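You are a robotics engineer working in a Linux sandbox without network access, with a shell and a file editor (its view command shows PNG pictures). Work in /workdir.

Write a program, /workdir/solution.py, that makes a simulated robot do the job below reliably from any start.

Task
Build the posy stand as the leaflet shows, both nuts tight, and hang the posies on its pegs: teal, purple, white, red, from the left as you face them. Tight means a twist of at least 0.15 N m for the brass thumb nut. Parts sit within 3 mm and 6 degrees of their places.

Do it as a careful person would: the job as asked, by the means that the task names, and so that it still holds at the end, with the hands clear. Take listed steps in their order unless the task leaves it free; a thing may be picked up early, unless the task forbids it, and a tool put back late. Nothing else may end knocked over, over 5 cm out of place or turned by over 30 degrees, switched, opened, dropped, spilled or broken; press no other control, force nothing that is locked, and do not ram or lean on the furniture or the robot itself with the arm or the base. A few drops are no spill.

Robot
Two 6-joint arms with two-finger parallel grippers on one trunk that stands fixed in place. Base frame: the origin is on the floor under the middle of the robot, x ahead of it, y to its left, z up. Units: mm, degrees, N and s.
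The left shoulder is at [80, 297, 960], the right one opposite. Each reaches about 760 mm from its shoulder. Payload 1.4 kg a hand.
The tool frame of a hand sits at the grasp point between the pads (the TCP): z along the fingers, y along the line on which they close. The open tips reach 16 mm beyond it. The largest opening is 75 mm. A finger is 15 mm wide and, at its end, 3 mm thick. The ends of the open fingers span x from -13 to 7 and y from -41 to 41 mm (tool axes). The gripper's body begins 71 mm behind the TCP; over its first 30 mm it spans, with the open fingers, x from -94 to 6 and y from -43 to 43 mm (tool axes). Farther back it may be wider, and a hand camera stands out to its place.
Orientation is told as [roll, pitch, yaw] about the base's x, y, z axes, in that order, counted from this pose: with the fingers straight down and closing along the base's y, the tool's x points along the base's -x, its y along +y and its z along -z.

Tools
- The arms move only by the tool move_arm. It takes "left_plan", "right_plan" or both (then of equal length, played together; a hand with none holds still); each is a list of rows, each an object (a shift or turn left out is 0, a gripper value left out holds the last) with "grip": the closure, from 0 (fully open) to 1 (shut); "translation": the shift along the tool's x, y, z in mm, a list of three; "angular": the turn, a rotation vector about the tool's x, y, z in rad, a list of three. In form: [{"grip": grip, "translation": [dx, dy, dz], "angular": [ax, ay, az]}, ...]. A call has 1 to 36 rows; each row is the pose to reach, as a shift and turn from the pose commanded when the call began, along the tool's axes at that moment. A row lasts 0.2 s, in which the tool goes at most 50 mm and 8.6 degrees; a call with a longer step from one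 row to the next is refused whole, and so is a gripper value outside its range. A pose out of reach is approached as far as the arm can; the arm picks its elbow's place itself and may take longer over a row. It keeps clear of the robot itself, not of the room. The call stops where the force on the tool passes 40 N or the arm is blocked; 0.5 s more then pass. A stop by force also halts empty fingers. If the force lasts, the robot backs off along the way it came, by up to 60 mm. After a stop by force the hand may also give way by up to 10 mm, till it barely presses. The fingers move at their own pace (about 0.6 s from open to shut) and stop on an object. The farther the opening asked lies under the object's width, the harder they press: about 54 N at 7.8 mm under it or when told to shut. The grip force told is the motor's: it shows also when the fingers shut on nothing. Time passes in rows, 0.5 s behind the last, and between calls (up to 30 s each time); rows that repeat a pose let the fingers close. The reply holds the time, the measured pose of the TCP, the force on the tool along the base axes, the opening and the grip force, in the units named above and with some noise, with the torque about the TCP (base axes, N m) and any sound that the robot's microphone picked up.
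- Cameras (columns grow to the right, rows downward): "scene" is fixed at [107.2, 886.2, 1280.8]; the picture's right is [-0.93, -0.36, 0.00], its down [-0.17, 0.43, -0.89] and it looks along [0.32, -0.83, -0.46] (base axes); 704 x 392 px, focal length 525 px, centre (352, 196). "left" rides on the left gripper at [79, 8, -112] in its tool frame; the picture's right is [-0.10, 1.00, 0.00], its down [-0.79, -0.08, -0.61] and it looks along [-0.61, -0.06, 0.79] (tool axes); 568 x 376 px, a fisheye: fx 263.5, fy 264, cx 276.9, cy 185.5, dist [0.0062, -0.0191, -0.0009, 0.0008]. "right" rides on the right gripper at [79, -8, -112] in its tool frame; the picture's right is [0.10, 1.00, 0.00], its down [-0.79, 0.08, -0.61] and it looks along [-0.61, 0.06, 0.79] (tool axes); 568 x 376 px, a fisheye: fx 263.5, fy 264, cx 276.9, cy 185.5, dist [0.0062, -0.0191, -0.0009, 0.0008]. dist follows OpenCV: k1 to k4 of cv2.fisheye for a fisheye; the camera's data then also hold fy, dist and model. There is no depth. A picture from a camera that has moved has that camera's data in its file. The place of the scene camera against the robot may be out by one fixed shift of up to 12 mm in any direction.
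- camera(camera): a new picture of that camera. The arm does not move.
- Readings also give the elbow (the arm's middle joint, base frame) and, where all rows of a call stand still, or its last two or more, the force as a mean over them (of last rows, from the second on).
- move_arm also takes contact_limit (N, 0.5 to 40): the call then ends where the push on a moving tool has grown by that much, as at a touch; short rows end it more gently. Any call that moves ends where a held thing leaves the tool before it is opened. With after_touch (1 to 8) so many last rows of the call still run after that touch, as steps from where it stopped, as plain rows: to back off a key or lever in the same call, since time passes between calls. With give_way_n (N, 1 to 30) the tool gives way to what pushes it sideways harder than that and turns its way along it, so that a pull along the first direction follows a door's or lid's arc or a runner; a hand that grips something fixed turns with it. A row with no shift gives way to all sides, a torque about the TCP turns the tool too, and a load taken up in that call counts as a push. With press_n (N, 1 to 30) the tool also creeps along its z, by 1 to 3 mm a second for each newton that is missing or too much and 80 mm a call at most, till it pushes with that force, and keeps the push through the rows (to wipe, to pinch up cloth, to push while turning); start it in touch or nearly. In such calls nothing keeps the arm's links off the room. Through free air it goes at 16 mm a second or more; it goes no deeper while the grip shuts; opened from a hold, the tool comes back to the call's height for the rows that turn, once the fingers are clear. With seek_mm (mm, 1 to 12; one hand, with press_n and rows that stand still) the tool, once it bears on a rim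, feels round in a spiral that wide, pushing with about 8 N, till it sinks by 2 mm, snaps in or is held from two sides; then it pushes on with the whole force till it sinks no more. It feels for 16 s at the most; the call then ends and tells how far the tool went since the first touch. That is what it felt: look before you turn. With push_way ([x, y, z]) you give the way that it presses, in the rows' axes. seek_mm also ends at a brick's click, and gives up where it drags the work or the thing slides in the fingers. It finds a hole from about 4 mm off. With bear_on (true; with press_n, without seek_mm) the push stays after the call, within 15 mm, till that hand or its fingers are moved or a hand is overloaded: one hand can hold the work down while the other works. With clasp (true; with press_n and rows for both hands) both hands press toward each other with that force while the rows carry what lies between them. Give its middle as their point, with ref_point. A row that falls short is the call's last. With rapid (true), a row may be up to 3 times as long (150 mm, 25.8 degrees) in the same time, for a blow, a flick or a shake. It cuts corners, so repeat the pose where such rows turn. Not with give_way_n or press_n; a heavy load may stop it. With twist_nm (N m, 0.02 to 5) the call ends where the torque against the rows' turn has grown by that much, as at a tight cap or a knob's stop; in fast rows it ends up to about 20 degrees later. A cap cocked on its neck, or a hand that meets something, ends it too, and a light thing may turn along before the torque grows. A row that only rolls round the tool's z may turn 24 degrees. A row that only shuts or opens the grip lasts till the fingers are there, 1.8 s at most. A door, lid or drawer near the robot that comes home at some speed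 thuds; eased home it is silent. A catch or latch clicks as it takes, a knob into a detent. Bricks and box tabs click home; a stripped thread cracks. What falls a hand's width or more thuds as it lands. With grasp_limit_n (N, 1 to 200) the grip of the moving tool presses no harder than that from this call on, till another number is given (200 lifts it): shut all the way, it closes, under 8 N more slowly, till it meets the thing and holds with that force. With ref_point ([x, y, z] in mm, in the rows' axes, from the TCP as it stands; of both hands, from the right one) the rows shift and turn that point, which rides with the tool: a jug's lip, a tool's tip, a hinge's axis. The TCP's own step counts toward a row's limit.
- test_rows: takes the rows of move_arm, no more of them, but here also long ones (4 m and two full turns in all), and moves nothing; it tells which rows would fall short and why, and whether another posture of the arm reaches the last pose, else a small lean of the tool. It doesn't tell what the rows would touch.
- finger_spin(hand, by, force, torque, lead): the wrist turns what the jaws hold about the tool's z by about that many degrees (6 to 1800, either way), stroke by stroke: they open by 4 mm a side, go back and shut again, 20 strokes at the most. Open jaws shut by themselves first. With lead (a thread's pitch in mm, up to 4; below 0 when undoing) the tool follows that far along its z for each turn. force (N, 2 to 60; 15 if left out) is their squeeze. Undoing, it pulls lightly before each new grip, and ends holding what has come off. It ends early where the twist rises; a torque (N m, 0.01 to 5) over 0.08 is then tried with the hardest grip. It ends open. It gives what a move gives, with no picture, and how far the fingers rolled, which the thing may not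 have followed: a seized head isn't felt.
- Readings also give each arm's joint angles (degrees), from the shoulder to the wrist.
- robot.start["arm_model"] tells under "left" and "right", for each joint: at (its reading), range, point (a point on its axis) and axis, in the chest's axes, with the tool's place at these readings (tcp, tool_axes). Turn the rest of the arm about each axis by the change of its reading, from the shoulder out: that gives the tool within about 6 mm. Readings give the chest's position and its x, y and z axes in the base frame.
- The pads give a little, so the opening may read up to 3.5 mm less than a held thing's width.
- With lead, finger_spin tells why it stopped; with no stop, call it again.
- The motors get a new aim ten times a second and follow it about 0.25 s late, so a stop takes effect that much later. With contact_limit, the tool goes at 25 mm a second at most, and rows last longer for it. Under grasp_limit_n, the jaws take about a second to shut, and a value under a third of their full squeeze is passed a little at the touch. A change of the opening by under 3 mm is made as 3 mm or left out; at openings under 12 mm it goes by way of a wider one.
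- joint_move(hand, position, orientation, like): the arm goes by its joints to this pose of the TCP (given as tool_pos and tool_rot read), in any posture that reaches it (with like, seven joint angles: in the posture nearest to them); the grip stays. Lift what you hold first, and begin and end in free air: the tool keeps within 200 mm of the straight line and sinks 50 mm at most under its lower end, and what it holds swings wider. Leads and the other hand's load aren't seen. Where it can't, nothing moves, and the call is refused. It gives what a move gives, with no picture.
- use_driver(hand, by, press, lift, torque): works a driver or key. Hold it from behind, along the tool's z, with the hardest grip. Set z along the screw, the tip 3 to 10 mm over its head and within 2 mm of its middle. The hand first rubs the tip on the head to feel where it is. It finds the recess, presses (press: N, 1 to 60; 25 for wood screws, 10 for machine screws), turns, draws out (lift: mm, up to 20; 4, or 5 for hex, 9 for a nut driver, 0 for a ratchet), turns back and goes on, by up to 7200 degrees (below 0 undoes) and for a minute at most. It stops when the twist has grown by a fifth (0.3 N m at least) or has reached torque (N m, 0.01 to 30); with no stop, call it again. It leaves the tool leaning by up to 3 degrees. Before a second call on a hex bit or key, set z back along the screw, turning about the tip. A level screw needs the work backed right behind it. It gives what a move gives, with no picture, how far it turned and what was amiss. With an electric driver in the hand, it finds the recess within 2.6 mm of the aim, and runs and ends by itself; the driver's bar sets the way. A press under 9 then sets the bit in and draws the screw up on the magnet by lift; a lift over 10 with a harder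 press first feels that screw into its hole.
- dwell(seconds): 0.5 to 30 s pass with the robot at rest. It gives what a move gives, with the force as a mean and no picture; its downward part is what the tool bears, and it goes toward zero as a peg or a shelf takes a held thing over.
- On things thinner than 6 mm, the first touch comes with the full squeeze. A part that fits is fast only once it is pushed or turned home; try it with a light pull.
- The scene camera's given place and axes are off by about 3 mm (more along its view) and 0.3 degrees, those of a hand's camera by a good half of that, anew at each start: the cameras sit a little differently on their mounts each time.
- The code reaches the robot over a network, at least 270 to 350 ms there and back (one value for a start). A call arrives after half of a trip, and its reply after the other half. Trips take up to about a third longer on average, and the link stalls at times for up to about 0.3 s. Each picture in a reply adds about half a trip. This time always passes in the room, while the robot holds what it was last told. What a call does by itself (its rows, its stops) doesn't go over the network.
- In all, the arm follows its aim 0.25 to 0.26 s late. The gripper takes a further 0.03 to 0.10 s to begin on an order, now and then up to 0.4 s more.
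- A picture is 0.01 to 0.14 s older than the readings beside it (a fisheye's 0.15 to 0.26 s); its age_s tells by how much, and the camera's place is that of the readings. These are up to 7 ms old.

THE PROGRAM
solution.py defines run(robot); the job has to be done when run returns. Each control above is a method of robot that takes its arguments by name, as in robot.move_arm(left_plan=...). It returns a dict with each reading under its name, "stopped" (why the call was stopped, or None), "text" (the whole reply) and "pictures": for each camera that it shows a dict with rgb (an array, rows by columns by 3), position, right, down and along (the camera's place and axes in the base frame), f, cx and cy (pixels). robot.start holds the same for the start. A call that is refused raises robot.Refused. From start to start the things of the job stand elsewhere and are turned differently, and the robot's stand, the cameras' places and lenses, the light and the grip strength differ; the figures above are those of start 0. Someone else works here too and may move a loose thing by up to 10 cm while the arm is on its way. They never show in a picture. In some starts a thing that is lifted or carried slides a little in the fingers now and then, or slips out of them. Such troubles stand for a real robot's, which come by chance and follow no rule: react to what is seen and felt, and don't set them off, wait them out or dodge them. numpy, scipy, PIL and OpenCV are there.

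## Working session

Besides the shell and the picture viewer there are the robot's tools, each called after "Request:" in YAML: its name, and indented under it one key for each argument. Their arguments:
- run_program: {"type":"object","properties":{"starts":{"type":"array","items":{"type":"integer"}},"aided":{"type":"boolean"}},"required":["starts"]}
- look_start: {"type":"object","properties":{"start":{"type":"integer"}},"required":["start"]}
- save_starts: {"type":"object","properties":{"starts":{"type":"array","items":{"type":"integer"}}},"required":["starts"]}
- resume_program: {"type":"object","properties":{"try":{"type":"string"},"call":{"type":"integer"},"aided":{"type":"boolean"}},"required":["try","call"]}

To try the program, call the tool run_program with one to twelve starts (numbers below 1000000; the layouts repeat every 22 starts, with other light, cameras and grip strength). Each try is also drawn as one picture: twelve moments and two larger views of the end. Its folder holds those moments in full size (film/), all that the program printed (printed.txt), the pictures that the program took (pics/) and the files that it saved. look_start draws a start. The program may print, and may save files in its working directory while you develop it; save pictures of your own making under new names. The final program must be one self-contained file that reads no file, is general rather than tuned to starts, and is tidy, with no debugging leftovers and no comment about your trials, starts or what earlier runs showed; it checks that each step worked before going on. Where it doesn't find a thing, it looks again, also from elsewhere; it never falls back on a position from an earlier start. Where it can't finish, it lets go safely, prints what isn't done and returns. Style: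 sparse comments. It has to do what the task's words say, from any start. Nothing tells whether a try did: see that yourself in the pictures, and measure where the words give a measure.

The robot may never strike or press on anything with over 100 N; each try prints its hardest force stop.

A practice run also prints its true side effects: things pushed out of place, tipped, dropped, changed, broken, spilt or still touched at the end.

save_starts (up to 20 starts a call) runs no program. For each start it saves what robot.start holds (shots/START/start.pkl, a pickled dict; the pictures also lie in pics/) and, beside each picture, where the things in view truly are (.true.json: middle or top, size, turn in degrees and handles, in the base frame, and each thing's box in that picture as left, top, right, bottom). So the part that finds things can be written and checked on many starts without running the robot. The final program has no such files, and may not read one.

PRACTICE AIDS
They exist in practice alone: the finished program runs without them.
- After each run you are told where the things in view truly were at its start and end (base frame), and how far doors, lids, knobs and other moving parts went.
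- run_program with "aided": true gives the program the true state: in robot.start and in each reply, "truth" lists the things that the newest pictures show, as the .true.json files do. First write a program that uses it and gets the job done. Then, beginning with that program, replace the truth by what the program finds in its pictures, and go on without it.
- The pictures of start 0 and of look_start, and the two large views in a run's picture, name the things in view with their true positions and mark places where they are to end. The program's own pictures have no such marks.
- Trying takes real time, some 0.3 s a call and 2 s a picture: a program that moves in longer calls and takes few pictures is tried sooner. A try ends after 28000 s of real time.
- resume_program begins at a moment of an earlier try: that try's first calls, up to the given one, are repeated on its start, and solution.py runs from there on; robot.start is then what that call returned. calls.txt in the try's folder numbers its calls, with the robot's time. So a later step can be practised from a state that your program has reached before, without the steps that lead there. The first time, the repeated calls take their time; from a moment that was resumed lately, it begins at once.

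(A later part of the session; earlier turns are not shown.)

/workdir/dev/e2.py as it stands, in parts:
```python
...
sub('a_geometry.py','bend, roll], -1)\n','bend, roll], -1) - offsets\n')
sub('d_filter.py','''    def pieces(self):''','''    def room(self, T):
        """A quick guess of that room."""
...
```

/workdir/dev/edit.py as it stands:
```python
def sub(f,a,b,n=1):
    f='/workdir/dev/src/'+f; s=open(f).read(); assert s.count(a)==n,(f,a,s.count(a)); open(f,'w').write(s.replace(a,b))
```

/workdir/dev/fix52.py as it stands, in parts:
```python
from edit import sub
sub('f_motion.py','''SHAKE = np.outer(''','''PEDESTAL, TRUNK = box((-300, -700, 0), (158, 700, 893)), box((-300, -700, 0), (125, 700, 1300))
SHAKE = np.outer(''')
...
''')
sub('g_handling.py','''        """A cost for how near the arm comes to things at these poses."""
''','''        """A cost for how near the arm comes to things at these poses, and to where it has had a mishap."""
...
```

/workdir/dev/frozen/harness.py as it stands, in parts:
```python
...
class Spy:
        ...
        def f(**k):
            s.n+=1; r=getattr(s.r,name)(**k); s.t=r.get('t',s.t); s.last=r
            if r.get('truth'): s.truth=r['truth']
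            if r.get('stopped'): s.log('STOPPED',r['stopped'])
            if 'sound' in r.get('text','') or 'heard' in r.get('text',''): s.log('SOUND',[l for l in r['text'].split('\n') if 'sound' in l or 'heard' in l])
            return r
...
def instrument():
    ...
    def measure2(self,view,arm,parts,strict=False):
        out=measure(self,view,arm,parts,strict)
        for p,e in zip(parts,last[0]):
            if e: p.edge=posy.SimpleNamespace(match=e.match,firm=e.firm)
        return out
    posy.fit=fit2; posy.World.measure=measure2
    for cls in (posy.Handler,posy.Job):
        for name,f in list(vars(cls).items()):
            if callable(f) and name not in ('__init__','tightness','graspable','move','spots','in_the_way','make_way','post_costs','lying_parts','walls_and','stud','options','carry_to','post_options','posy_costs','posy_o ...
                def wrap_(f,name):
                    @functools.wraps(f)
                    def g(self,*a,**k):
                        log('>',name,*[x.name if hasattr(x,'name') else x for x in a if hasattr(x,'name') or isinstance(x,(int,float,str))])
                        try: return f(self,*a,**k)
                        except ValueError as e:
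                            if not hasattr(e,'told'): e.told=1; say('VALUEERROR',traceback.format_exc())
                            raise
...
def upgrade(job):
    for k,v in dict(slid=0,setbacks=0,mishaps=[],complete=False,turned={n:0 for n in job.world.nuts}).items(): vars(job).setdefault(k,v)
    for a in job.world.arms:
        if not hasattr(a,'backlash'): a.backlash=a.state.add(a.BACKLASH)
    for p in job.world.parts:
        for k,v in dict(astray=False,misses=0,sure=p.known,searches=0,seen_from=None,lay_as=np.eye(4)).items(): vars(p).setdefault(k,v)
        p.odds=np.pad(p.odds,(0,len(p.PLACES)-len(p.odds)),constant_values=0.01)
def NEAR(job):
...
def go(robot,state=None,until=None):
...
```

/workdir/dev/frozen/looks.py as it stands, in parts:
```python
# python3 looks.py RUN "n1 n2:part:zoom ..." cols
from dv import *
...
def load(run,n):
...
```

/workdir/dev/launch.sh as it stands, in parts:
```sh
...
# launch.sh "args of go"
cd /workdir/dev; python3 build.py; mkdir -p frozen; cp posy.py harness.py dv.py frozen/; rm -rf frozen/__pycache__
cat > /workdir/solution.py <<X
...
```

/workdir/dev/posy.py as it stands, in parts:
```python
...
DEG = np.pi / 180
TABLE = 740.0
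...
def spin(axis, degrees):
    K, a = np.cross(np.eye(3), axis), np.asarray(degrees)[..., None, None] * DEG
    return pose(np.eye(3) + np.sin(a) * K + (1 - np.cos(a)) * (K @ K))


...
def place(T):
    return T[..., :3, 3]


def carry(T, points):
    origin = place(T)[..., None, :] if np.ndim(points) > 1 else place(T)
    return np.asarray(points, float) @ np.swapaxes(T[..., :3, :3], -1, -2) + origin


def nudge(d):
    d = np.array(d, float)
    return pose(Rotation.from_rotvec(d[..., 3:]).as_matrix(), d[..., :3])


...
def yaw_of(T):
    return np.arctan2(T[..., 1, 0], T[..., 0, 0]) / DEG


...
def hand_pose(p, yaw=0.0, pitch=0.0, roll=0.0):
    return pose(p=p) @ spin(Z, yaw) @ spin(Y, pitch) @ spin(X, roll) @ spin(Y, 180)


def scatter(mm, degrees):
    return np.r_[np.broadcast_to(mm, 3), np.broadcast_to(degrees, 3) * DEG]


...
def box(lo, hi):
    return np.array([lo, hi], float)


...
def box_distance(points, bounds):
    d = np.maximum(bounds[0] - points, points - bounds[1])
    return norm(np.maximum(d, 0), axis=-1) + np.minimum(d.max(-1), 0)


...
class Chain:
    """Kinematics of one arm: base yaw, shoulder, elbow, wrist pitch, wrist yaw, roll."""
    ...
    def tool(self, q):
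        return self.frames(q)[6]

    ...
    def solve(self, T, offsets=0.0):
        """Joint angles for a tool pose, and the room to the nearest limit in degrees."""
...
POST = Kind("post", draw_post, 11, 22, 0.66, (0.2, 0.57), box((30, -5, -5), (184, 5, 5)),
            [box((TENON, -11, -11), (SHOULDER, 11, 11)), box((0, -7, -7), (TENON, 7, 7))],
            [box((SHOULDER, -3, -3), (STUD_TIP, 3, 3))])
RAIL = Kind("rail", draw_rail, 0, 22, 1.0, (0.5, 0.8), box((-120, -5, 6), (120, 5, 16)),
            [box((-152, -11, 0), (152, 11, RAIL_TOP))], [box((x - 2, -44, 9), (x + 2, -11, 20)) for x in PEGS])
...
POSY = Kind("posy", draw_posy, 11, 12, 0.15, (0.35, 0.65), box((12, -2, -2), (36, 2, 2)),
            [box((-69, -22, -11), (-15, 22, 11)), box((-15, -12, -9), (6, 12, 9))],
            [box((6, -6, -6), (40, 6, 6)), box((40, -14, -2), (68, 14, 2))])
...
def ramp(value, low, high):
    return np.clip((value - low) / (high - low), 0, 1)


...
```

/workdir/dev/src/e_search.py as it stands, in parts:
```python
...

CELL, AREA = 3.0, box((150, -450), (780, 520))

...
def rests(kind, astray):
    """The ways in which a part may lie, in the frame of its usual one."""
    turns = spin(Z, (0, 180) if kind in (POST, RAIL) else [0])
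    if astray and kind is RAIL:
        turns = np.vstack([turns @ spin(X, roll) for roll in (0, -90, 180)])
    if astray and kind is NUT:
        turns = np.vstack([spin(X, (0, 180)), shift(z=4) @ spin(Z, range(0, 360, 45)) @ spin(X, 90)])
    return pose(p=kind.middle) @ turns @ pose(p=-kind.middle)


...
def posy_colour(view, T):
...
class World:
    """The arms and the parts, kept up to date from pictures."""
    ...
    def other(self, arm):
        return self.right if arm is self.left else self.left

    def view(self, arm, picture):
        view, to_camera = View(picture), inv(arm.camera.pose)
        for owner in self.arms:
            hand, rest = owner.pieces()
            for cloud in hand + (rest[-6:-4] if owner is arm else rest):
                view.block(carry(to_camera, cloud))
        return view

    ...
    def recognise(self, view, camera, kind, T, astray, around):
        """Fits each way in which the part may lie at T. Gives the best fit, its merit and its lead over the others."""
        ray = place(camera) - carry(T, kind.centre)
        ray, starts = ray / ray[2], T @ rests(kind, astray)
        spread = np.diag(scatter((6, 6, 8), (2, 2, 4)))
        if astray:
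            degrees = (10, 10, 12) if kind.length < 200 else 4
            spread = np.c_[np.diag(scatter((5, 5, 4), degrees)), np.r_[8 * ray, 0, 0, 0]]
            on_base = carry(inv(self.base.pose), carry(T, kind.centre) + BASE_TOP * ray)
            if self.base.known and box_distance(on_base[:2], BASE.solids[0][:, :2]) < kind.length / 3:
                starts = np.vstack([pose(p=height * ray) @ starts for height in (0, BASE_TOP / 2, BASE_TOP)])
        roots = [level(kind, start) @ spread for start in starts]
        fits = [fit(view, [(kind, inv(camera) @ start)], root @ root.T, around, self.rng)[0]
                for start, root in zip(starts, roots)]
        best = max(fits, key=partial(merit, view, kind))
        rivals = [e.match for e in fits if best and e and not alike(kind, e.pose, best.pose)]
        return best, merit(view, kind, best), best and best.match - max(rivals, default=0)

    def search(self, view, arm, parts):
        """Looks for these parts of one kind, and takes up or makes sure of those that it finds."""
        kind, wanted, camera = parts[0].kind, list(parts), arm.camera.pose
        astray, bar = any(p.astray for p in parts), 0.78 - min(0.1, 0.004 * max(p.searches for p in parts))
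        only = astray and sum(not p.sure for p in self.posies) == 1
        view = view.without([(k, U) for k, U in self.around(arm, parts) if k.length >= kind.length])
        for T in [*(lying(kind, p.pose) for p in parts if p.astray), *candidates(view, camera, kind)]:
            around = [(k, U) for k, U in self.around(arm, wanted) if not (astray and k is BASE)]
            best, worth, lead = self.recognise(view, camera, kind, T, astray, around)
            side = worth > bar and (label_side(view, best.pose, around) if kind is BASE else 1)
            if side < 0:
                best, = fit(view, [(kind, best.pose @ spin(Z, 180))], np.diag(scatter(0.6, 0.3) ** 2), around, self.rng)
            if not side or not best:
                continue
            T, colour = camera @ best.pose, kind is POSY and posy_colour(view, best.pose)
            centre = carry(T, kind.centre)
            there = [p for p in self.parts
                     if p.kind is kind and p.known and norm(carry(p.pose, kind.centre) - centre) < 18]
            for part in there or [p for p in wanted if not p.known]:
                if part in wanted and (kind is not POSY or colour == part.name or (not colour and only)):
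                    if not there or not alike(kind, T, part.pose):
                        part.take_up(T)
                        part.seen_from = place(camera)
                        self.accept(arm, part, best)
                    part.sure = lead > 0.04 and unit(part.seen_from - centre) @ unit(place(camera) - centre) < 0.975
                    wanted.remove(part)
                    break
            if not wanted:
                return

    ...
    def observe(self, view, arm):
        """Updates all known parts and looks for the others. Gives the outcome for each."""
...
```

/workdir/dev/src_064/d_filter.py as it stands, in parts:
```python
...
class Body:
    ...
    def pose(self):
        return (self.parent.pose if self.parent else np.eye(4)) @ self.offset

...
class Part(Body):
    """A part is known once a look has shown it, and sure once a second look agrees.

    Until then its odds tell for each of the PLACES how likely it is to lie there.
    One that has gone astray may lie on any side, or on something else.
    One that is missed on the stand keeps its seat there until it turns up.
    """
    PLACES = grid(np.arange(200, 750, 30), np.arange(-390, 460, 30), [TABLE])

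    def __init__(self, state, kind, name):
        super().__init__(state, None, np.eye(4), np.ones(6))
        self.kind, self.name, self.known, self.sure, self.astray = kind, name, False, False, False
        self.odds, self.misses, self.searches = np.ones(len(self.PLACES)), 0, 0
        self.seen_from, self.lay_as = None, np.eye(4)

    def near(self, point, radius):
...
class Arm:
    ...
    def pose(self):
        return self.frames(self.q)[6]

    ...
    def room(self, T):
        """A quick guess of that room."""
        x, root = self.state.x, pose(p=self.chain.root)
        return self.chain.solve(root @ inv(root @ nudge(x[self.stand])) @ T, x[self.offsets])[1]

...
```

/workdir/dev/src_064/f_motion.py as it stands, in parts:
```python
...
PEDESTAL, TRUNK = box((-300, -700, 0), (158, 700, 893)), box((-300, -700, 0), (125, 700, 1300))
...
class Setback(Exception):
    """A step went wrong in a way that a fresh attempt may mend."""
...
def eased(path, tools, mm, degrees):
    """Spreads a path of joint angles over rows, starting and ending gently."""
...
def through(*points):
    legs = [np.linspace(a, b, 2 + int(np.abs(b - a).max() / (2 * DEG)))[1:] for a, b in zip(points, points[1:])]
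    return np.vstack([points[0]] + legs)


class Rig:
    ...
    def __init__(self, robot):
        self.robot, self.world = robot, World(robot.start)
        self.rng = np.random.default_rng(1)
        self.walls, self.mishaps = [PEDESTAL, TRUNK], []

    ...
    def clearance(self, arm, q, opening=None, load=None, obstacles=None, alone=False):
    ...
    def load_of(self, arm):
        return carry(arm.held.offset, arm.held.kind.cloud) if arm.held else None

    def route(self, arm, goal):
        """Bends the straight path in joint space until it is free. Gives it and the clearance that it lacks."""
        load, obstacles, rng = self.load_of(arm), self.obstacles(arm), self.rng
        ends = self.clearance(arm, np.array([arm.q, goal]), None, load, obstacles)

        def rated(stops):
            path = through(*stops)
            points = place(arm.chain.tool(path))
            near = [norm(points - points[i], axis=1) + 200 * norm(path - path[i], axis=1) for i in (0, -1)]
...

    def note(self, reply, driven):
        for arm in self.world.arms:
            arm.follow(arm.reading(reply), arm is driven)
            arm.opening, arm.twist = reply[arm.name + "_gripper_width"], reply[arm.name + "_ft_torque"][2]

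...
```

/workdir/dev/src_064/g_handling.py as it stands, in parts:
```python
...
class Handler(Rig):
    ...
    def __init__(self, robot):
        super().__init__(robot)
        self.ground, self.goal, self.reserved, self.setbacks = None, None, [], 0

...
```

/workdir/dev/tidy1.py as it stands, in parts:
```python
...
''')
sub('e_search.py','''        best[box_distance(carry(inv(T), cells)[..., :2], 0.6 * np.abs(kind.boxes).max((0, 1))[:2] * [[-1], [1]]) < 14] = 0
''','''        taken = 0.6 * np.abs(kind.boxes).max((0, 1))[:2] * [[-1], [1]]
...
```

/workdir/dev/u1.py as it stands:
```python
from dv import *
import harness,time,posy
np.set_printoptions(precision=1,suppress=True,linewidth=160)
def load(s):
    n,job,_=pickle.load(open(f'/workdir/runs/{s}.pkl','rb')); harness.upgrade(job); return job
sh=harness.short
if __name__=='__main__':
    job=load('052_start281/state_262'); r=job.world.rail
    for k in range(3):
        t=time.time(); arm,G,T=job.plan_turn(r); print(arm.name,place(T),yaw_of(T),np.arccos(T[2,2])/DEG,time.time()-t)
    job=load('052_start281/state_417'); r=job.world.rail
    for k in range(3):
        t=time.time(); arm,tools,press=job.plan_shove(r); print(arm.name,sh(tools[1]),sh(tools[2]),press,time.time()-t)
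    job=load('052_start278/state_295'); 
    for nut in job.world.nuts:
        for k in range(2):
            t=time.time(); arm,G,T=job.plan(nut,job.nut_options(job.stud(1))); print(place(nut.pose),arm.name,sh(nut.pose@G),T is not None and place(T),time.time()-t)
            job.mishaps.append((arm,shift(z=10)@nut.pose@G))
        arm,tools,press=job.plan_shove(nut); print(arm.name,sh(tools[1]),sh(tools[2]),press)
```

```bash
cd /workdir/dev; export OMP_NUM_THREADS=1 OPENBLAS_NUM_THREADS=1; cat > e1.py <<'X'
from edit import sub
sub('e_search.py','''    if astray and kind is RAIL:
        turns = np.vstack([turns @ spin(X, roll) for roll in (0, -90, 180)])
''','''    if astray:
        rolls = {RAIL: (0, -90, 180), POST: (0, 45), POSY: (0, -55, 55)}.get(kind, [0])
        turns = np.vstack([turns @ spin(X, roll) for roll in rolls])
''')
X
python3 e1.py; python3 build.py; cat > o4.py <<'X'
from u1 import *
import looks,glob,sys
run,first,name,tx,ty=sys.argv[1],int(sys.argv[2]),sys.argv[3],float(sys.argv[4]),float(sys.argv[5])
ns=sorted(n for n in (int(f.split('/')[-1][:-4]) for f in glob.glob(f'/workdir/runs/{run}/looks/*.pkl')) if n>first)
rec=posy.World.recognise; got=[]
def rec2(self,view,camera,kind,T,astray,around):
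    b,worth,lead=rec(self,view,camera,kind,T,astray,around)
    if b and worth>0.5: c=carry(camera@b.pose,kind.centre); got.append('%s y%.0f t%.0f w%.2f l%.2f%s'%(c.round().astype(int).tolist(),yaw_of(camera@b.pose),np.arccos((camera@b.pose)[2,2])/DEG,worth,lead,' '+str(posy_colour(view,b.pose)) if kind is POSY else ''))
    return b,worth,lead
posy.World.recognise=rec2
for n in ns[:int(sys.argv[6])]:
    w,arm,pic=looks.load(run,n); p=[p for p in w.parts if p.name==name and not p.sure][0]; got.clear(); t=time.time()
    w.observe(w.view(arm,pic),arm)
    if got: print(n,p.known,p.sure,' | '.join(got)[:170],'%.0fs'%(time.time()-t))
X
python3 o4.py 066_start336 109 post 390 247 12; python3 o4.py 066_start342 771 white 454 -91 45
```

```text
117 True False [371, 274, 761] y144 t41 w0.63 l0.02 | [387, 263, 760] y-36 t49 w0.95 l0.30 2s
120 True False [388, 262, 755] y-36 t18 w0.66 l0.05 | [387, 263, 761] y-36 t49 w0.94 l0.32 2s
123 True False [386, 263, 759] y-36 t49 w0.95 l0.35 2s
126 True False [390, 272, 748] y145 t46 w0.72 l-0.02 | [390, 272, 748] y145 t46 w0.72 l-0.02 | [389, 272, 748] y145 t46 w0.72 l-0.00 | [539, 619, 754] y83 t13 w0.79 l0.07 | [556, 645, 7 3s
129 True False [387, 263, 758] y-36 t50 w0.77 l0.16 1s
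132 True False [387, 263, 760] y-36 t38 w0.78 l0.21 1s
135 True True [387, 262, 760] y-35 t45 w0.87 l0.11 1s
138 True True [388, 264, 759] y-36 t49 w0.92 l0.45 1s
141 True False [387, 263, 760] y-35 t45 w0.86 l0.00 1s
144 False False [389, 262, 754] y144 t41 w0.65 l-0.04 | [401, 254, 753] y144 t41 w0.59 l0.04 | [408, 248, 756] y144 t41 w0.64 l0.01 | [411, 246, 752] y144 t41 w0.57 l0.06 | [383, 266, 75 2s
147 True False [386, 263, 762] y-36 t49 w0.93 l0.14 1s
775 False False [390, -94, 771] y-27 t9 w0.66 l0.66 None | [735, 43, 770] y41 t8 w0.52 l0.63 None | [730, -20, 756] y59 t3 w0.52 l0.59 None | [720, -51, 752] y67 t32 w0.53 l0.53 None 1s
783 False False [492, -93, 751] y-4 t67 w0.55 l0.97 white | [457, -422, 751] y-14 t47 w0.55 l0.55 None | [466, -426, 743] y6 t23 w0.59 l0.59 None | [463, -289, 744] y-1 t67 w0.62 l0.62 N 1s
786 False False [164, 264, 753] y85 t51 w0.53 l0.53 None | [439, -403, 757] y-8 t53 w0.53 l0.53 None 1s
789 True False [483, -101, 768] y-7 t75 w0.92 l0.92 white 1s
792 False False [485, -98, 758] y-9 t73 w0.63 l0.77 white | [744, -15, 746] y-167 t9 w0.51 l0.51 None | [761, -78, 748] y45 t33 w0.54 l0.54 None 2s
795 True False [497, -95, 751] y-7 t69 w0.83 l0.83 white 1s
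798 False False [387, -421, 750] y-1 t49 w0.64 l0.64 None | [431, -385, 741] y-80 t55 w0.51 l0.51 None | [379, -412, 758] y-24 t47 w0.65 l0.65 None 1s
801 True False [492, -99, 755] y-6 t69 w0.86 l0.86 white 1s
804 True False [481, -99, 765] y-5 t71 w0.78 l0.78 white 1s
807 False False [434, 11, 762] y99 t48 w0.61 l0.61 None | [343, -425, 756] y3 t21 w0.66 l0.66 None | [448, 81, 742] y-92 t53 w0.53 l0.53 None 2s
810 True False [490, -99, 755] y-6 t70 w0.75 l0.94 None 1s
813 True False [483, -99, 762] y-8 t77 w0.92 l0.92 white 1s
816 False False [479, -102, 774] y-4 t80 w0.65 l0.65 None | [775, 90, 754] y-120 t43 w0.51 l0.51 None | [492, -95, 747] y2 t79 w0.71 l0.71 None 2s
820 False False [462, 537, 751] y95 t93 w0.57 l0.57 None 1s
823 True False [160, -30, 748] y-97 t70 w0.81 l0.81 None 1s
827 False False [493, -95, 754] y-19 t8 w0.68 l0.69 None 1s
831 True False [751, 21, 746] y50 t63 w0.57 l0.57 None | [714, 18, 744] y46 t62 w0.81 l0.81 white 1s
834 True False [496, -90, 746] y-10 t71 w0.94 l0.94 white 1s
838 False False [459, -33, 782] y-28 t49 w0.51 l0.51 None | [660, 532, 744] y8 t84 w0.63 l0.63 None | [555, 524, 769] y-1 t58 w0.67 l0.26 None | [461, 547, 745] y87 t20 w0.61 l0.61 None 1s
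844 False False [508, 533, 748] y177 t54 w0.66 l0.66 None | [708, -48, 758] y71 t27 w0.60 l0.63 None | [793, 7, 753] y-35 t56 w0.56 l0.56 white | [642, 530, 747] y15 t50 w0.66 l0.66 None 1s
848 False False [424, 194, 757] y80 t60 w0.62 l0.62 None 2s
860 False False [697, -30, 754] y55 t63 w0.53 l0.53 None | [753, 1, 748] y28 t64 w0.61 l0.61 None 1s
863 True False [487, -99, 758] y-6 t70 w0.97 l0.97 None 1s
866 True False [487, -100, 764] y-4 t62 w0.88 l0.01 white 1s
870 True False [482, -100, 766] y-6 t72 w0.89 l0.89 white 1s
878 False False [817, 86, 744] y56 t43 w0.55 l0.55 None 1s
882 False False [426, 9, 755] y-93 t64 w0.55 l0.55 None 3s
886 False False [502, 531, 754] y11 t58 w0.55 l0.55 None 2s
893 False False [707, -25, 756] y55 t52 w0.56 l0.56 None 2s
897 True False [484, -95, 759] y-10 t74 w0.79 l0.79 white 1s
901 False False [789, 99, 754] y58 t56 w0.65 l0.65 None 2s
911 False False [486, -89, 749] y-13 t70 w0.60 l0.60 None | [770, 13, 750] y32 t67 w0.62 l0.62 None 2s
914 True False [484, -85, 753] y-8 t26 w0.88 l0.88 None 1s
```

```bash
cd /workdir/dev; export OMP_NUM_THREADS=1 OPENBLAS_NUM_THREADS=1; cat > e1.py <<'X'
from edit import sub
sub('e_search.py','''                if part in wanted and (kind is not POSY or colour == part.name or (not colour and only)):
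''','''                if part in wanted and (kind is not POSY or colour == part.name or (only and not colour and flat)):
''')
sub('e_search.py','''            centre = carry(T, kind.centre)
            there =''','''            centre, flat = carry(T, kind.centre), T[2, 2] > 0.7
            there =''')
sub('e_search.py','box((150, -450), (780, 520))','box((150, -480), (780, 640))')
sub('d_filter.py','np.arange(-390, 460, 30)','np.arange(-420, 610, 30)')
sub('d_filter.py','self.odds, self.misses, self.searches = np.ones(len(self.PLACES)), 0, 0','self.odds, self.misses, self.searches = ramp(np.abs(self.PLACES[:, 1] - 30), 600, 400), 0, 0')
sub('f_motion.py','self.walls, self.mishaps = [PEDESTAL, TRUNK], []','self.walls, self.mishaps, self.ground = [PEDESTAL, TRUNK], [], None')
sub('g_handling.py','self.ground, self.goal, self.reserved, self.setbacks = None, None, [], 0','self.goal, self.reserved, self.setbacks = None, [], 0')
s=open('src/f_motion.py').read()
a=s.index('    def route(self'); b=s.index('    def note(self')
s=s[:a]+'''    def exposure(self, arm, tools):
        """A cost for carrying a part high, or near the edge of the ground."""
        if not arm.held:
            return 0.0
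        at = carry(tools @ arm.held.offset, arm.held.kind.middle)
        return np.sum(np.maximum(at[:, 2] - TABLE - 120, 0) / 60
                      + np.maximum(box_distance(at[:, :2], self.ground) + 70, 0) / 12)

    def route(self, arm, goal):
        """Bends the straight path in joint space until it is free. Gives it and the clearance that it lacks."""
        load, obstacles, rng = self.load_of(arm), self.obstacles(arm), self.rng
        ends = self.clearance(arm, np.array([arm.q, goal]), None, load, obstacles)

        def rated(stops):
            path = through(*stops)
            tools = arm.chain.tool(path)
            near = [norm(place(tools - tools[i]), axis=1) + 200 * norm(path - path[i], axis=1) for i in (0, -1)]
            wanted = np.minimum(22, np.minimum(ends[0] + 0.1 * near[0], ends[1] + 0.1 * near[1]) - 1.5)
            clear = self.clearance(arm, path, None, load, obstacles)
            lack = np.maximum(wanted - clear, 0)
            return SimpleNamespace(stops=stops, path=path, lack=lack.max(),
                                   cost=lack @ lack + 2 * len(path) + self.exposure(arm, tools),
                                   free=np.all(clear > np.minimum(0.4 * wanted, wanted - 1)))

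        def bent(way, size, drift):
            """The way with a few of its stops shifted and turned at random."""
            first, last = np.sort(rng.integers(1, 5, 2))
            stops, chosen = way.stops.copy(), slice(first, last + 1)
            step, turn = size * (rng.normal(0, 55, 3) + drift), nudge(size * rng.normal(0, 1, 6) * scatter(0, 14))
            stops[chosen], room = arm.chain.solve(pose(p=step) @ arm.chain.tool(stops[chosen]) @ turn)
            stops[1:-1] = np.clip(stops[1:-1], Chain.LOW + DEG, Chain.HIGH - DEG)
            return rated(stops) if room.min() > -15 else way

        best = now = straight = rated(arm.q + np.outer([0, 0.15, 0.4, 0.6, 0.85, 1], goal - arm.q))
        for attempt in range(600):
            if best.free and best.lack <= attempt / 25:
                break
            now = straight if attempt % 120 == 0 else now
            size = rng.uniform(0.1, 1) * min(1.5, 0.3 + now.lack / 25)
            now = min(now, bent(now, size, (-35, 0, 35)), key=lambda way: way.cost)
            best = min(best, now, key=lambda way: (not way.free, way.cost))
        else:
            raise Setback("no free way for the %s arm" % arm.name)
        allowed = max(best.lack, 2)
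        for _ in range(150 if arm.held else 0):
            best = min(best, bent(best, rng.uniform(0.1, 0.7), (15, 0, -25)),
                       key=lambda way: (not way.free or way.lack > allowed, way.cost))
        return best.path, best.lack

'''+s[b:]
open('src/f_motion.py','w').write(s)
X
python3 e1.py; python3 build.py; cat >> harness.py <<'X'

def grafted(run,look):
    import looks,glob
    k=max(n for n in (int(f.split('_')[-1][:-4]) for f in glob.glob(f'/workdir/runs/{run}/state_*.pkl')) if n<=look)
    n,job,extra=pickle.load(open(f'/workdir/runs/{run}/state_{k}.pkl','rb')); w=looks.load(run,look)[0]
    m=dict(zip(job.world.parts,w.parts)); job.world=w; job.mishaps=[]
    job.planted,job.started=({s:m[p] for s,p in d.items()} for d in (job.planted,job.started))
    job.tight={m[p] for p in job.tight}; job.turned={m[p]:v for p,v in job.turned.items()}; upgrade(job)
    return job
def graft(robot,run,look,until=None):
    job=grafted(run,look); pickle.dump((look,job,{}),open('state_graft.pkl','wb'))
    go(robot,os.path.relpath(os.getcwd(),'/workdir/runs')+'/state_graft',until)
X
python3 - <<'X'
import re
for f in ('harness.py','looks.py'):
    s=open(f).read()
    s=s.replace("p.odds=np.pad(p.odds,(0,len(p.PLACES)-len(p.odds)),constant_values=0.01)","p.odds=p.odds if len(p.odds)==len(p.PLACES) else 0.01+p.near(carry(p.pose,p.kind.centre),80)")
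    s=s.replace("'tightness','graspable'","'tightness','exposure','graspable'")
    open(f,'w').write(s)
X
cat > o5.py <<'X'
from u1 import *
import glob,looks,sys
rng=np.random.default_rng(0); R=[]
for run in sorted(glob.glob('/workdir/runs/062_start*'))[:6]:
    M=pickle.load(open(run+'/motion.pkl','rb')); run=run.split('/')[-1]
    ns=sorted(int(f.split('/')[-1][:-4]) for f in glob.glob(f'/workdir/runs/{run}/looks/*.pkl'))
    for n,name,q0,c0,path,q1,held in M:
        if not held or len(path)<45 or rng.random()<0.3: continue
        k=[m for m in ns if m>n][0]; job=harness.grafted(run,k); arm=getattr(job.world,name)
        if not arm.held: continue
        o=job.world.other(arm); o.q=o.chain.solve(hand_pose((270,390*o.side,1010),20*o.side,-10))[0]
        arm.q=q0; t=time.time()
        try: new,lack=job.route(arm,q1)
        except Setback: print('none'); continue
        f=lambda p:(lambda T:(place(T)[:,2].max(),place(T)[:,0].min()))(arm.chain.tool(p))
        R.append((*f(path),*f(new),len(path),len(eased(new,arm.chain.tool(new),26,4.5)),lack,time.time()-t))
R=np.array(R); print(len(R),'old top, old minx, new top, new minx, old rows, new rows, lack, s'); print(np.percentile(R,(5,25,50,75,95),axis=0).round(1))
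X
timeout 550 python3 o5.py
```

```text
38 old top, old minx, new top, new minx, old rows, new rows, lack, s
[[ 909.1  240.5  870.   281.7   45.8   37.7    0.     3.8]
 [ 956.2  283.5  925.4  314.2   53.2   42.2    0.     5.1]
 [1038.3  304.7  951.8  336.3   62.5   49.     0.1    6.8]
 [1076.6  352.8 1025.   376.    77.8   54.     0.9    8.6]
 [1216.2  436.6 1058.3  467.    86.9   66.8    1.9   10.8]]
```

```bash
cd /workdir; ls; ls dev | head -80; cat dev/launch.sh; cat solution.py | head -30; wc -l dev/src/*
```

```text
dev
pics
runs
shots
solution.py
start0
view
__pycache__
a.log
a.npy
b.log
b.npy
bA.py
bAc.py
bB.py
bBc.py
bBd.py
bBe.py
ba0.py
ba1.py
ba2.py
bench.py
build.py
c1.py
c2.py
c3.py
c4.py
c5.pkl
c5.py
c6.py
cal_006_start1.pkl
cal_006_start19.pkl
cal_006_start4.pkl
cal_006_start9.pkl
cam.py
dv.py
e1.py
e2.py
edit.py
fake.py
final_064.py
fit0.py
fit1.py
fix52.py
frozen
g1.py
g2.py
g3.py
geo.py
h1.py
h2.py
harness.py
held.pkl
ins.py
kin.py
kin2.py
kin3.py
kin4.py
launch.sh
lay.py
lg.sh
lk.py
looks.py
m1.py
m2.py
m3.py
m4.py
m5.py
m6.py
m7.py
m8.py
o1.py
o2.py
o3.py
o4.py
o5.py
off.py
p1.py
posy.py
q1.py
q2.py
q3.py
q4.py
r1.py
r2.py
rb.py
rl.py
#!/bin/bash
# launch.sh "args of go"
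cd /workdir/dev; python3 build.py; mkdir -p frozen; cp posy.py harness.py dv.py frozen/; rm -rf frozen/__pycache__
cat > /workdir/solution.py <<X
import sys; sys.path.insert(0,'/workdir/dev/frozen')
from harness import *
def run(robot): ${2:-go}(robot$1)
X
import sys; sys.path.insert(0,'/workdir/dev/frozen')
from harness import *
def run(robot): drops(robot,most=5)
      0 dev/src/__pycache__
    183 dev/src/a_geometry.py
    172 dev/src/b_shapes.py
    214 dev/src/c_vision.py
    201 dev/src/d_filter.py
    258 dev/src/e_search.py
    285 dev/src/f_motion.py
    420 dev/src/g_handling.py
    522 dev/src/h_job.py
   2255 totalwc: dev/src/__pycache__: Is a directory
```

```bash
cd /workdir/dev; cat harness.py 2>/dev/null | head -250
```

```text
import sys,os,time,pickle,traceback
import functools
os.environ['OPENBLAS_NUM_THREADS']='1'
import posy
from dv import *
import dv
class Spy:
    def __init__(s,robot,n=0):
        s.r=robot; s.n=n; s.start=robot.start; s.Refused=robot.Refused; s.t=robot.start['t']; s.f=open('log.txt','a'); s.truth=[]
    def log(s,*a): print(f'[{s.n} {s.t:.0f}]',*a,file=s.f,flush=True)
    def __getattr__(s,name):
        def f(**k):
            s.n+=1; r=getattr(s.r,name)(**k); s.t=r.get('t',s.t); s.last=r
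            if r.get('truth'): s.truth=r['truth']
            if r.get('stopped'): s.log('STOPPED',r['stopped'])
            if 'sound' in r.get('text','') or 'heard' in r.get('text',''): s.log('SOUND',[l for l in r['text'].split('\n') if 'sound' in l or 'heard' in l])
            return r
        return f
S=None; J=None; MOT=[]; SB=[]
def log(*a): S.log(*a)
def say(*a): print(f'[{S.n} {S.t:.0f}]',*a,flush=True); S.log(*a)
def short(T): return str(np.r_[place(T),Rotation.from_matrix((T@spin(Y,180))[:3,:3]).as_euler('xyz',degrees=True)].round(1))
def instrument():
    R=posy.Rig; look=R.look; play=R.play
    def look2(self,arm):
        was=[(p.known,p.sure) for p in self.world.parts]; t=time.process_time(); before=pickle.dumps(self.world)
        view,seen=look(self,arm); pic=S.last['pictures'][arm.name]
        os.makedirs('looks',exist_ok=True)
        pickle.dump((before,arm.name,{k:v for k,v in pic.items() if k!='rgb'},cv2.imencode('.png',pic['rgb'])[1]),open(f'looks/{S.n}.pkl','wb'))
        if S.last.get('truth'): json.dump(S.last['truth'],open(f'looks/{S.n}.json','w'))
        log('look',arm.name,' '.join(f"{p.name}{'+' if r else '!'}"+(f'{p.edge.match:.2f}/{p.edge.firm:.2f}' if getattr(p,'edge',0) else '') for p,r in seen.items() if r is not None),f'{time.process_time()-t:.1f}s')
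        for p,(k,s) in zip(self.world.parts,was):
            if (p.known,p.sure)!=(k,s):
                c=carry(p.pose,p.kind.middle); tr=[x for x in S.last.get('truth') or [] if (p.name+' posy' if p.kind is POSY else p.name) in x['name']]
                tr=min(tr,key=lambda x:norm(x['centre']-c),default=None)
                log('  ',p.name,'sure' if p.sure else 'known' if p.known else 'DROPPED',c.round(),'yaw %.0f tilt %.0f'%(yaw_of(p.pose),np.arccos(np.clip(p.pose[2,2],-1,1))/DEG),'| true',tr and (tr['centre'],tr['yaw'],tr['tilt']))
        return view,seen
    def play2(self,arm,path,grips=None,**o):
        q0=arm.q.copy(); c0=self.command(arm)
        try: play(self,arm,path,grips,**o)
        finally:
            MOT.append((S.n,arm.name,q0,c0,np.array(path),arm.q.copy(),arm.held and arm.held.name))
            log('  play',arm.name,len(path),short(arm.pose),'lag',((self.command(arm)-arm.q)/DEG).round(2),'F',S.last.get(arm.name+'_contact_force'),'T',arm.twist,'w',arm.opening)
    R.look=look2; R.play=play2
    fit=posy.fit; measure=posy.World.measure; last=[None]
    def fit2(*a):
        last[0]=fit(*a); return last[0]
    def measure2(self,view,arm,parts,strict=False):
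        out=measure(self,view,arm,parts,strict)
        for p,e in zip(parts,last[0]):
            if e: p.edge=posy.SimpleNamespace(match=e.match,firm=e.firm)
        return out
    posy.fit=fit2; posy.World.measure=measure2
    for cls in (posy.Handler,posy.Job):
        for name,f in list(vars(cls).items()):
            if callable(f) and name not in ('__init__','tightness','exposure','graspable','move','spots','in_the_way','make_way','post_costs','lying_parts','walls_and','stud','options','carry_to','post_options','posy_costs','posy_options','nut_options','rail_options','sweep','loose','coming','accessible','next_step','pinch','seize','fetch','make_ready','find','work','empty_hands','sees','unsettle','unfinished','withdraw','mount','let_go','plan') and not isinstance(f,staticmethod):
                def wrap_(f,name):
                    @functools.wraps(f)
                    def g(self,*a,**k):
                        log('>',name,*[x.name if hasattr(x,'name') else x for x in a if hasattr(x,'name') or isinstance(x,(int,float,str))])
                        try: return f(self,*a,**k)
                        except ValueError as e:
                            if not hasattr(e,'told'): e.told=1; say('VALUEERROR',traceback.format_exc())
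                            raise
                        except posy.Setback as e:
                            if not hasattr(e,'told'):
                                e.told=1; say('SETBACK in',name,':',e); SB.append(str(e))
                                if SB.count(str(e))>(6 if 'slipped' in str(e) else 4): raise posy.DeadEnd('dev limit')
                            raise
                    return g
                setattr(cls,name,wrap_(f,name))
def mark(job,tag,quiet=False,**extra):
    r=job.robot; job.robot=None
    pickle.dump((S.n,job,extra),open(f'state_{tag}.pkl','wb')); job.robot=r; quiet or say('MARK',tag)
def begin(robot,state=None):
    global S,J
    instrument(); AFTER(); posy.print=lambda *a:None
    if state:
        n,job,extra=pickle.load(open('/workdir/runs/'+state+'.pkl','rb')); S=Spy(robot,n); job.robot=S; job.extra=extra; upgrade(job)
    else: S=Spy(robot); job=posy.Job(S)
    J=job; return job
def end():
    pickle.dump(MOT,open('motion.pkl','wb')); say('END cpu',round(time.process_time()))
def truth(*names):
    return [(t['name'].split()[-1],t['centre'],t['yaw'],t['tilt']) for t in S.truth if any(n in t['name'] for n in names) and t['centre'][2]>(752 if 'base' in t['name'] else 770)]

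def upgrade(job):
    for k,v in dict(slid=0,setbacks=0,mishaps=[],complete=False,turned={n:0 for n in job.world.nuts}).items(): vars(job).setdefault(k,v)
    for a in job.world.arms:
        if not hasattr(a,'backlash'): a.backlash=a.state.add(a.BACKLASH)
    for p in job.world.parts:
        for k,v in dict(astray=False,misses=0,sure=p.known,searches=0,seen_from=None,lay_as=np.eye(4)).items(): vars(p).setdefault(k,v)
        p.odds=p.odds if len(p.odds)==len(p.PLACES) else 0.01+p.near(carry(p.pose,p.kind.centre),80)
def NEAR(job):
    return [(p.name,carry(p.pose,p.kind.cloud).min(0)) for p in job.world.parts if p.sure and not p.astray]
class Until(Exception): pass
def go(robot,state=None,until=None):
    job=begin(robot,state); ns=job.next_step; names=[]
    def next_step():
        step=type(job).next_step(job); name=step[0].__name__
        del job.next_step; mark(job,f'{S.n}',quiet=True); job.next_step=next_step
        log('STEP',name,*[getattr(x,'name',x) for x in step[1:]])
        if name==until: raise Until
        return step
    job.next_step=next_step
    try: job.work(); say('DONE'); job.withdraw()
    except DeadEnd as e: say('FAILED',e,job.unfinished()); job.withdraw()
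    except Until: pass
    finally: end()

def inject(p,most,seed):
    """dev only: let the carried part go early in its first travel"""
    rng=np.random.default_rng(seed); left=[most]; count={}
    play=posy.Rig.play; seize=posy.Handler.seize
    def seize2(self,arm,part,G): count[arm.name]=0; return seize(self,arm,part,G)
    def play3(self,arm,path,grips=None,**o):
        if arm.held and not grips:
            count[arm.name]=count.get(arm.name,9)+1
            if count[arm.name]==2 and len(path)>14 and left[0]>0 and rng.random()<p.get(arm.held.kind.name,0):
                left[0]-=1; k=int(rng.integers(5,min(len(path)-6,30))); part=arm.held
                play(self,arm,path[:k+2],[1.0]*k+[0.45]*2,grasp_limit_n=200); say('INJECT',part.name,'at',place(arm.pose).round())
                self.grip(arm,0)
                if arm.opening<part.kind.width-6:
                    arm.held=None; part.lose(); raise posy.Setback('the %s slipped out'%part.name)
                path=path[k+2:]
        return play(self,arm,path,grips,**o)
    posy.Rig.play=play3; posy.Handler.seize=seize2
def drops(robot,state=None,until=None,p=dict(post=.4,rail=.5,nut=.5,posy=.35),most=7,seed=None):
    import zlib
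    global AFTER
    AFTER=lambda: inject(p,most,zlib.crc32(str(robot.start['left_tool_pos']).encode()+robot.start['pictures']['scene']['rgb'].tobytes()) if seed is None else seed)
    go(robot,state,until)
AFTER=lambda:None

def trials(robot,state,methods,N=8):
    rng=np.random.default_rng(0)
    def insert(self,arm,above,point,watchers,within=1.0,press=0.0):
        part=arm.held; self.unsettle(); self.check_hold(arm,*watchers); res={m:[] for m in methods}
        for k in range(N):
            err=pose(p=np.r_[rng.normal(0,0.4,2),0])
            for m in methods:
                way=carry(spin(Z,yaw_of(self.world.base.pose)+45+90*k),X)
                def at(off,lean,h): T=above(h); return err@pose(p=off*way)@about(carry(T,point),np.cross(Z,way),lean)@T
                try:
                    press,rad,turns,depth=m
                    self.align(arm,lambda:at(0,0,4.5),point,watchers,1.3); x0=(carry(part.pose,point)-carry(above(0),point))
                    if not rad: self.carry_to(arm,at(0,0,-depth),3,press)
                    else:
                        T=at(0,0,-depth)@inv(part.offset); push=(carry(above(0),point),-press*Z)
                        n=6*turns; s_=np.arange(n+1)/n; off=carry(spin(Z,60*np.arange(n+1)),X)*(rad*np.minimum(1-s_,6*s_))[:,None]
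                        q=self.reach(arm,pose(p=off)@T); q=q+self.lead(arm,q[-1],push)
                        c=self.command(arm)
                        self.play(arm,np.vstack([np.linspace(c,q[0],6)[1:],q[1:],q[-1:]]))
                except Setback as e: say('skip',e); continue
                F=S.last.get(arm.name+'_contact_force'); self.unsettle(2); self.check_hold(arm,*watchers)
                d=(carry(part.pose,point)-carry(above(0),point)); res[m].append(float(round(d[2],1))); log('TRIAL',m,k,x0.round(1),d.round(1),F,[(t['centre'],t['yaw'],t['tilt']) for t in S.truth if 'stand base' in t['name']])
                self.line(arm,arm.pose,shake=1.0)
                self.carry_to(arm,above(9),2,shake=1); self.unsettle(3); self.sees(part,arm,*watchers)
        for m in methods: say(m,res[m])
        raise Until
    posy.Job.insert=insert
    go(robot,state)

def replay(robot,run,look,call,cuts):
    """plays a logged path in pieces, with scene pictures"""
    import looks
    job=begin(robot); job.world=looks.load(run,look)[0]
    M=pickle.load(open(f'/workdir/runs/{run}/motion.pkl','rb')); n,name,q0,c0,path,q1,held=[m for m in M if m[0]==call][0]
    arm=getattr(job.world,name); arm.aim=arm.chain.tool(c0); at=0
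    def show(k):
        r=robot.camera(camera='scene'); print(k,[(t['centre'],t['yaw'],t['tilt']) for t in r['truth'] if 'stand base' in t['name'] or 'rail' in t['name']])
        cv2.imwrite(f'rp_{k:02d}.png',r['pictures']['scene']['rgb'][:,:,::-1])
    show(0)
    for k in cuts:
        job.play(arm,path[at:k]); at=k; print(S.last['stopped'],S.last['text']); show(k)

def resync(robot,run,look,call):
    import looks
    job=begin(robot); job.world=looks.load(run,look)[0]
    M=pickle.load(open(f'/workdir/runs/{run}/motion.pkl','rb')); n,name,q0,c0,path,q1,held=[m for m in M if m[0]==call][0]
    arm=getattr(job.world,name); arm.aim=arm.chain.tool(c0)
    rows=lambda p:[{"translation": d[:3].tolist(), "angular": d[3:].tolist()} for d in nudge_of(inv(arm.aim) @ arm.chain.tool(p))]
    r=robot.test_rows(right_plan=rows(path[:36])); print({k:v for k,v in r.items() if k!='truth'})
    job.play(arm,path[:36]); r=S.last; print({k:v for k,v in r.items() if k not in('text','truth') and 'left' not in k})
    try:
        r=robot.joint_move(hand='right',position=r['right_tool_pos'],orientation=r['right_tool_rot'],like=r['right_joint angles']); print(r['text']); arm.aim=arm.reading(S.last)
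    except robot.Refused as e: print('refused',e); arm.aim=arm.chain.tool(path[29])
    job.play(arm,path[28::-1]); print('lag',(job.command(arm)-arm.q)/DEG)
    job.play(arm,path[0]+posy.SHAKE); print('lag',(job.command(arm)-arm.q)/DEG)
    r=robot.move_arm(right_plan=[{"translation":[0,0,-10]}],contact_limit=0.5); print(r['stopped'])

def tease(robot,state):
    posy.STEM_HOLDS=tuple(h for h in posy.STEM_HOLDS if h[2]>-35)
    t=posy.Handler.tease_out
    def pick(self,arm,part,G): raise Until
    posy.Handler.pick=pick
    go(robot,state)

def shove(robot,state,until=None):
    """dev only: shove every loose nut once before going on"""
    ns=posy.Job.next_step; done=[]
    def next_step(job):
        if not done:
            done.append(1)
            for p in job.loose(job.world.nuts)+job.loose(job.world.posies)[:1]:
                for k in range(2):
                    job.find(p); a=carry(p.pose,p.kind.centre); job.tease_out(p); job.find(p); say('SHOVED',p.name,a.round(),carry(p.pose,p.kind.centre).round())
        return ns(job)
    posy.Job.next_step=next_step
    go(robot,state,until)

def dragslip(robot,state=None,until=None,plan=(3,2,4),silent=False):
    """dev only: lose the post on some leg of a drag"""
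    def after():
        drag=posy.Job.drag; line=posy.Rig.line; left=list(plan); legs=[None]
        def drag2(self,*a):
            legs[0]=left.pop(0) if left else None
            try: return drag(self,*a)
            finally: legs[0]=None
        def line2(self,arm,T,mm=14.0,push=None,shake=0.0):
            line(self,arm,T,mm,push,shake)
            if legs[0] and push and mm==7:
                legs[0]-=1
                if not legs[0]:
                    self.grip(arm,35); line(self,arm,arm.pose@shift(z=-40)); self.grip(arm,0); say('INJECT slip in drag')
        posy.Job.drag=drag2; posy.Rig.line=line2
    global AFTER
    AFTER=after
    go(robot,state,until)
def displace(robot,state,until=None,d=(35,-25,8)):
    """dev only: the estimate of the base is off, as after a bump"""
    b=begin
    def begin2(robot,state):
        job=b(robot,state); base=job.world.base
        base.local=shift(d[0],d[1],0)@base.local@spin(Z,d[2]); return job
    globals()['begin']=begin2
    go(robot,state,until)

def replay2(robot,run,look,plan):
    import looks
    job=begin(robot); job.world=looks.load(run,look)[0]
    M=pickle.load(open(f'/workdir/runs/{run}/motion.pkl','rb'))
    def show(k):
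        r=robot.camera(camera='scene'); print(k,[(t['centre'],t['yaw'],t['tilt']) for t in r['truth'] if 'stand base' in t['name'] or 'post' in t['name']])
        cv2.imwrite(f'rp_{k}.png',r['pictures']['scene']['rgb'][:,:,::-1])
    show('0')
    for call,cuts in plan:
        n,name,q0,c0,path,q1,held=[m for m in M if m[0]==call][0]
        arm=getattr(job.world,name); arm.aim=arm.chain.tool(c0); at=0
        for k in cuts:
```

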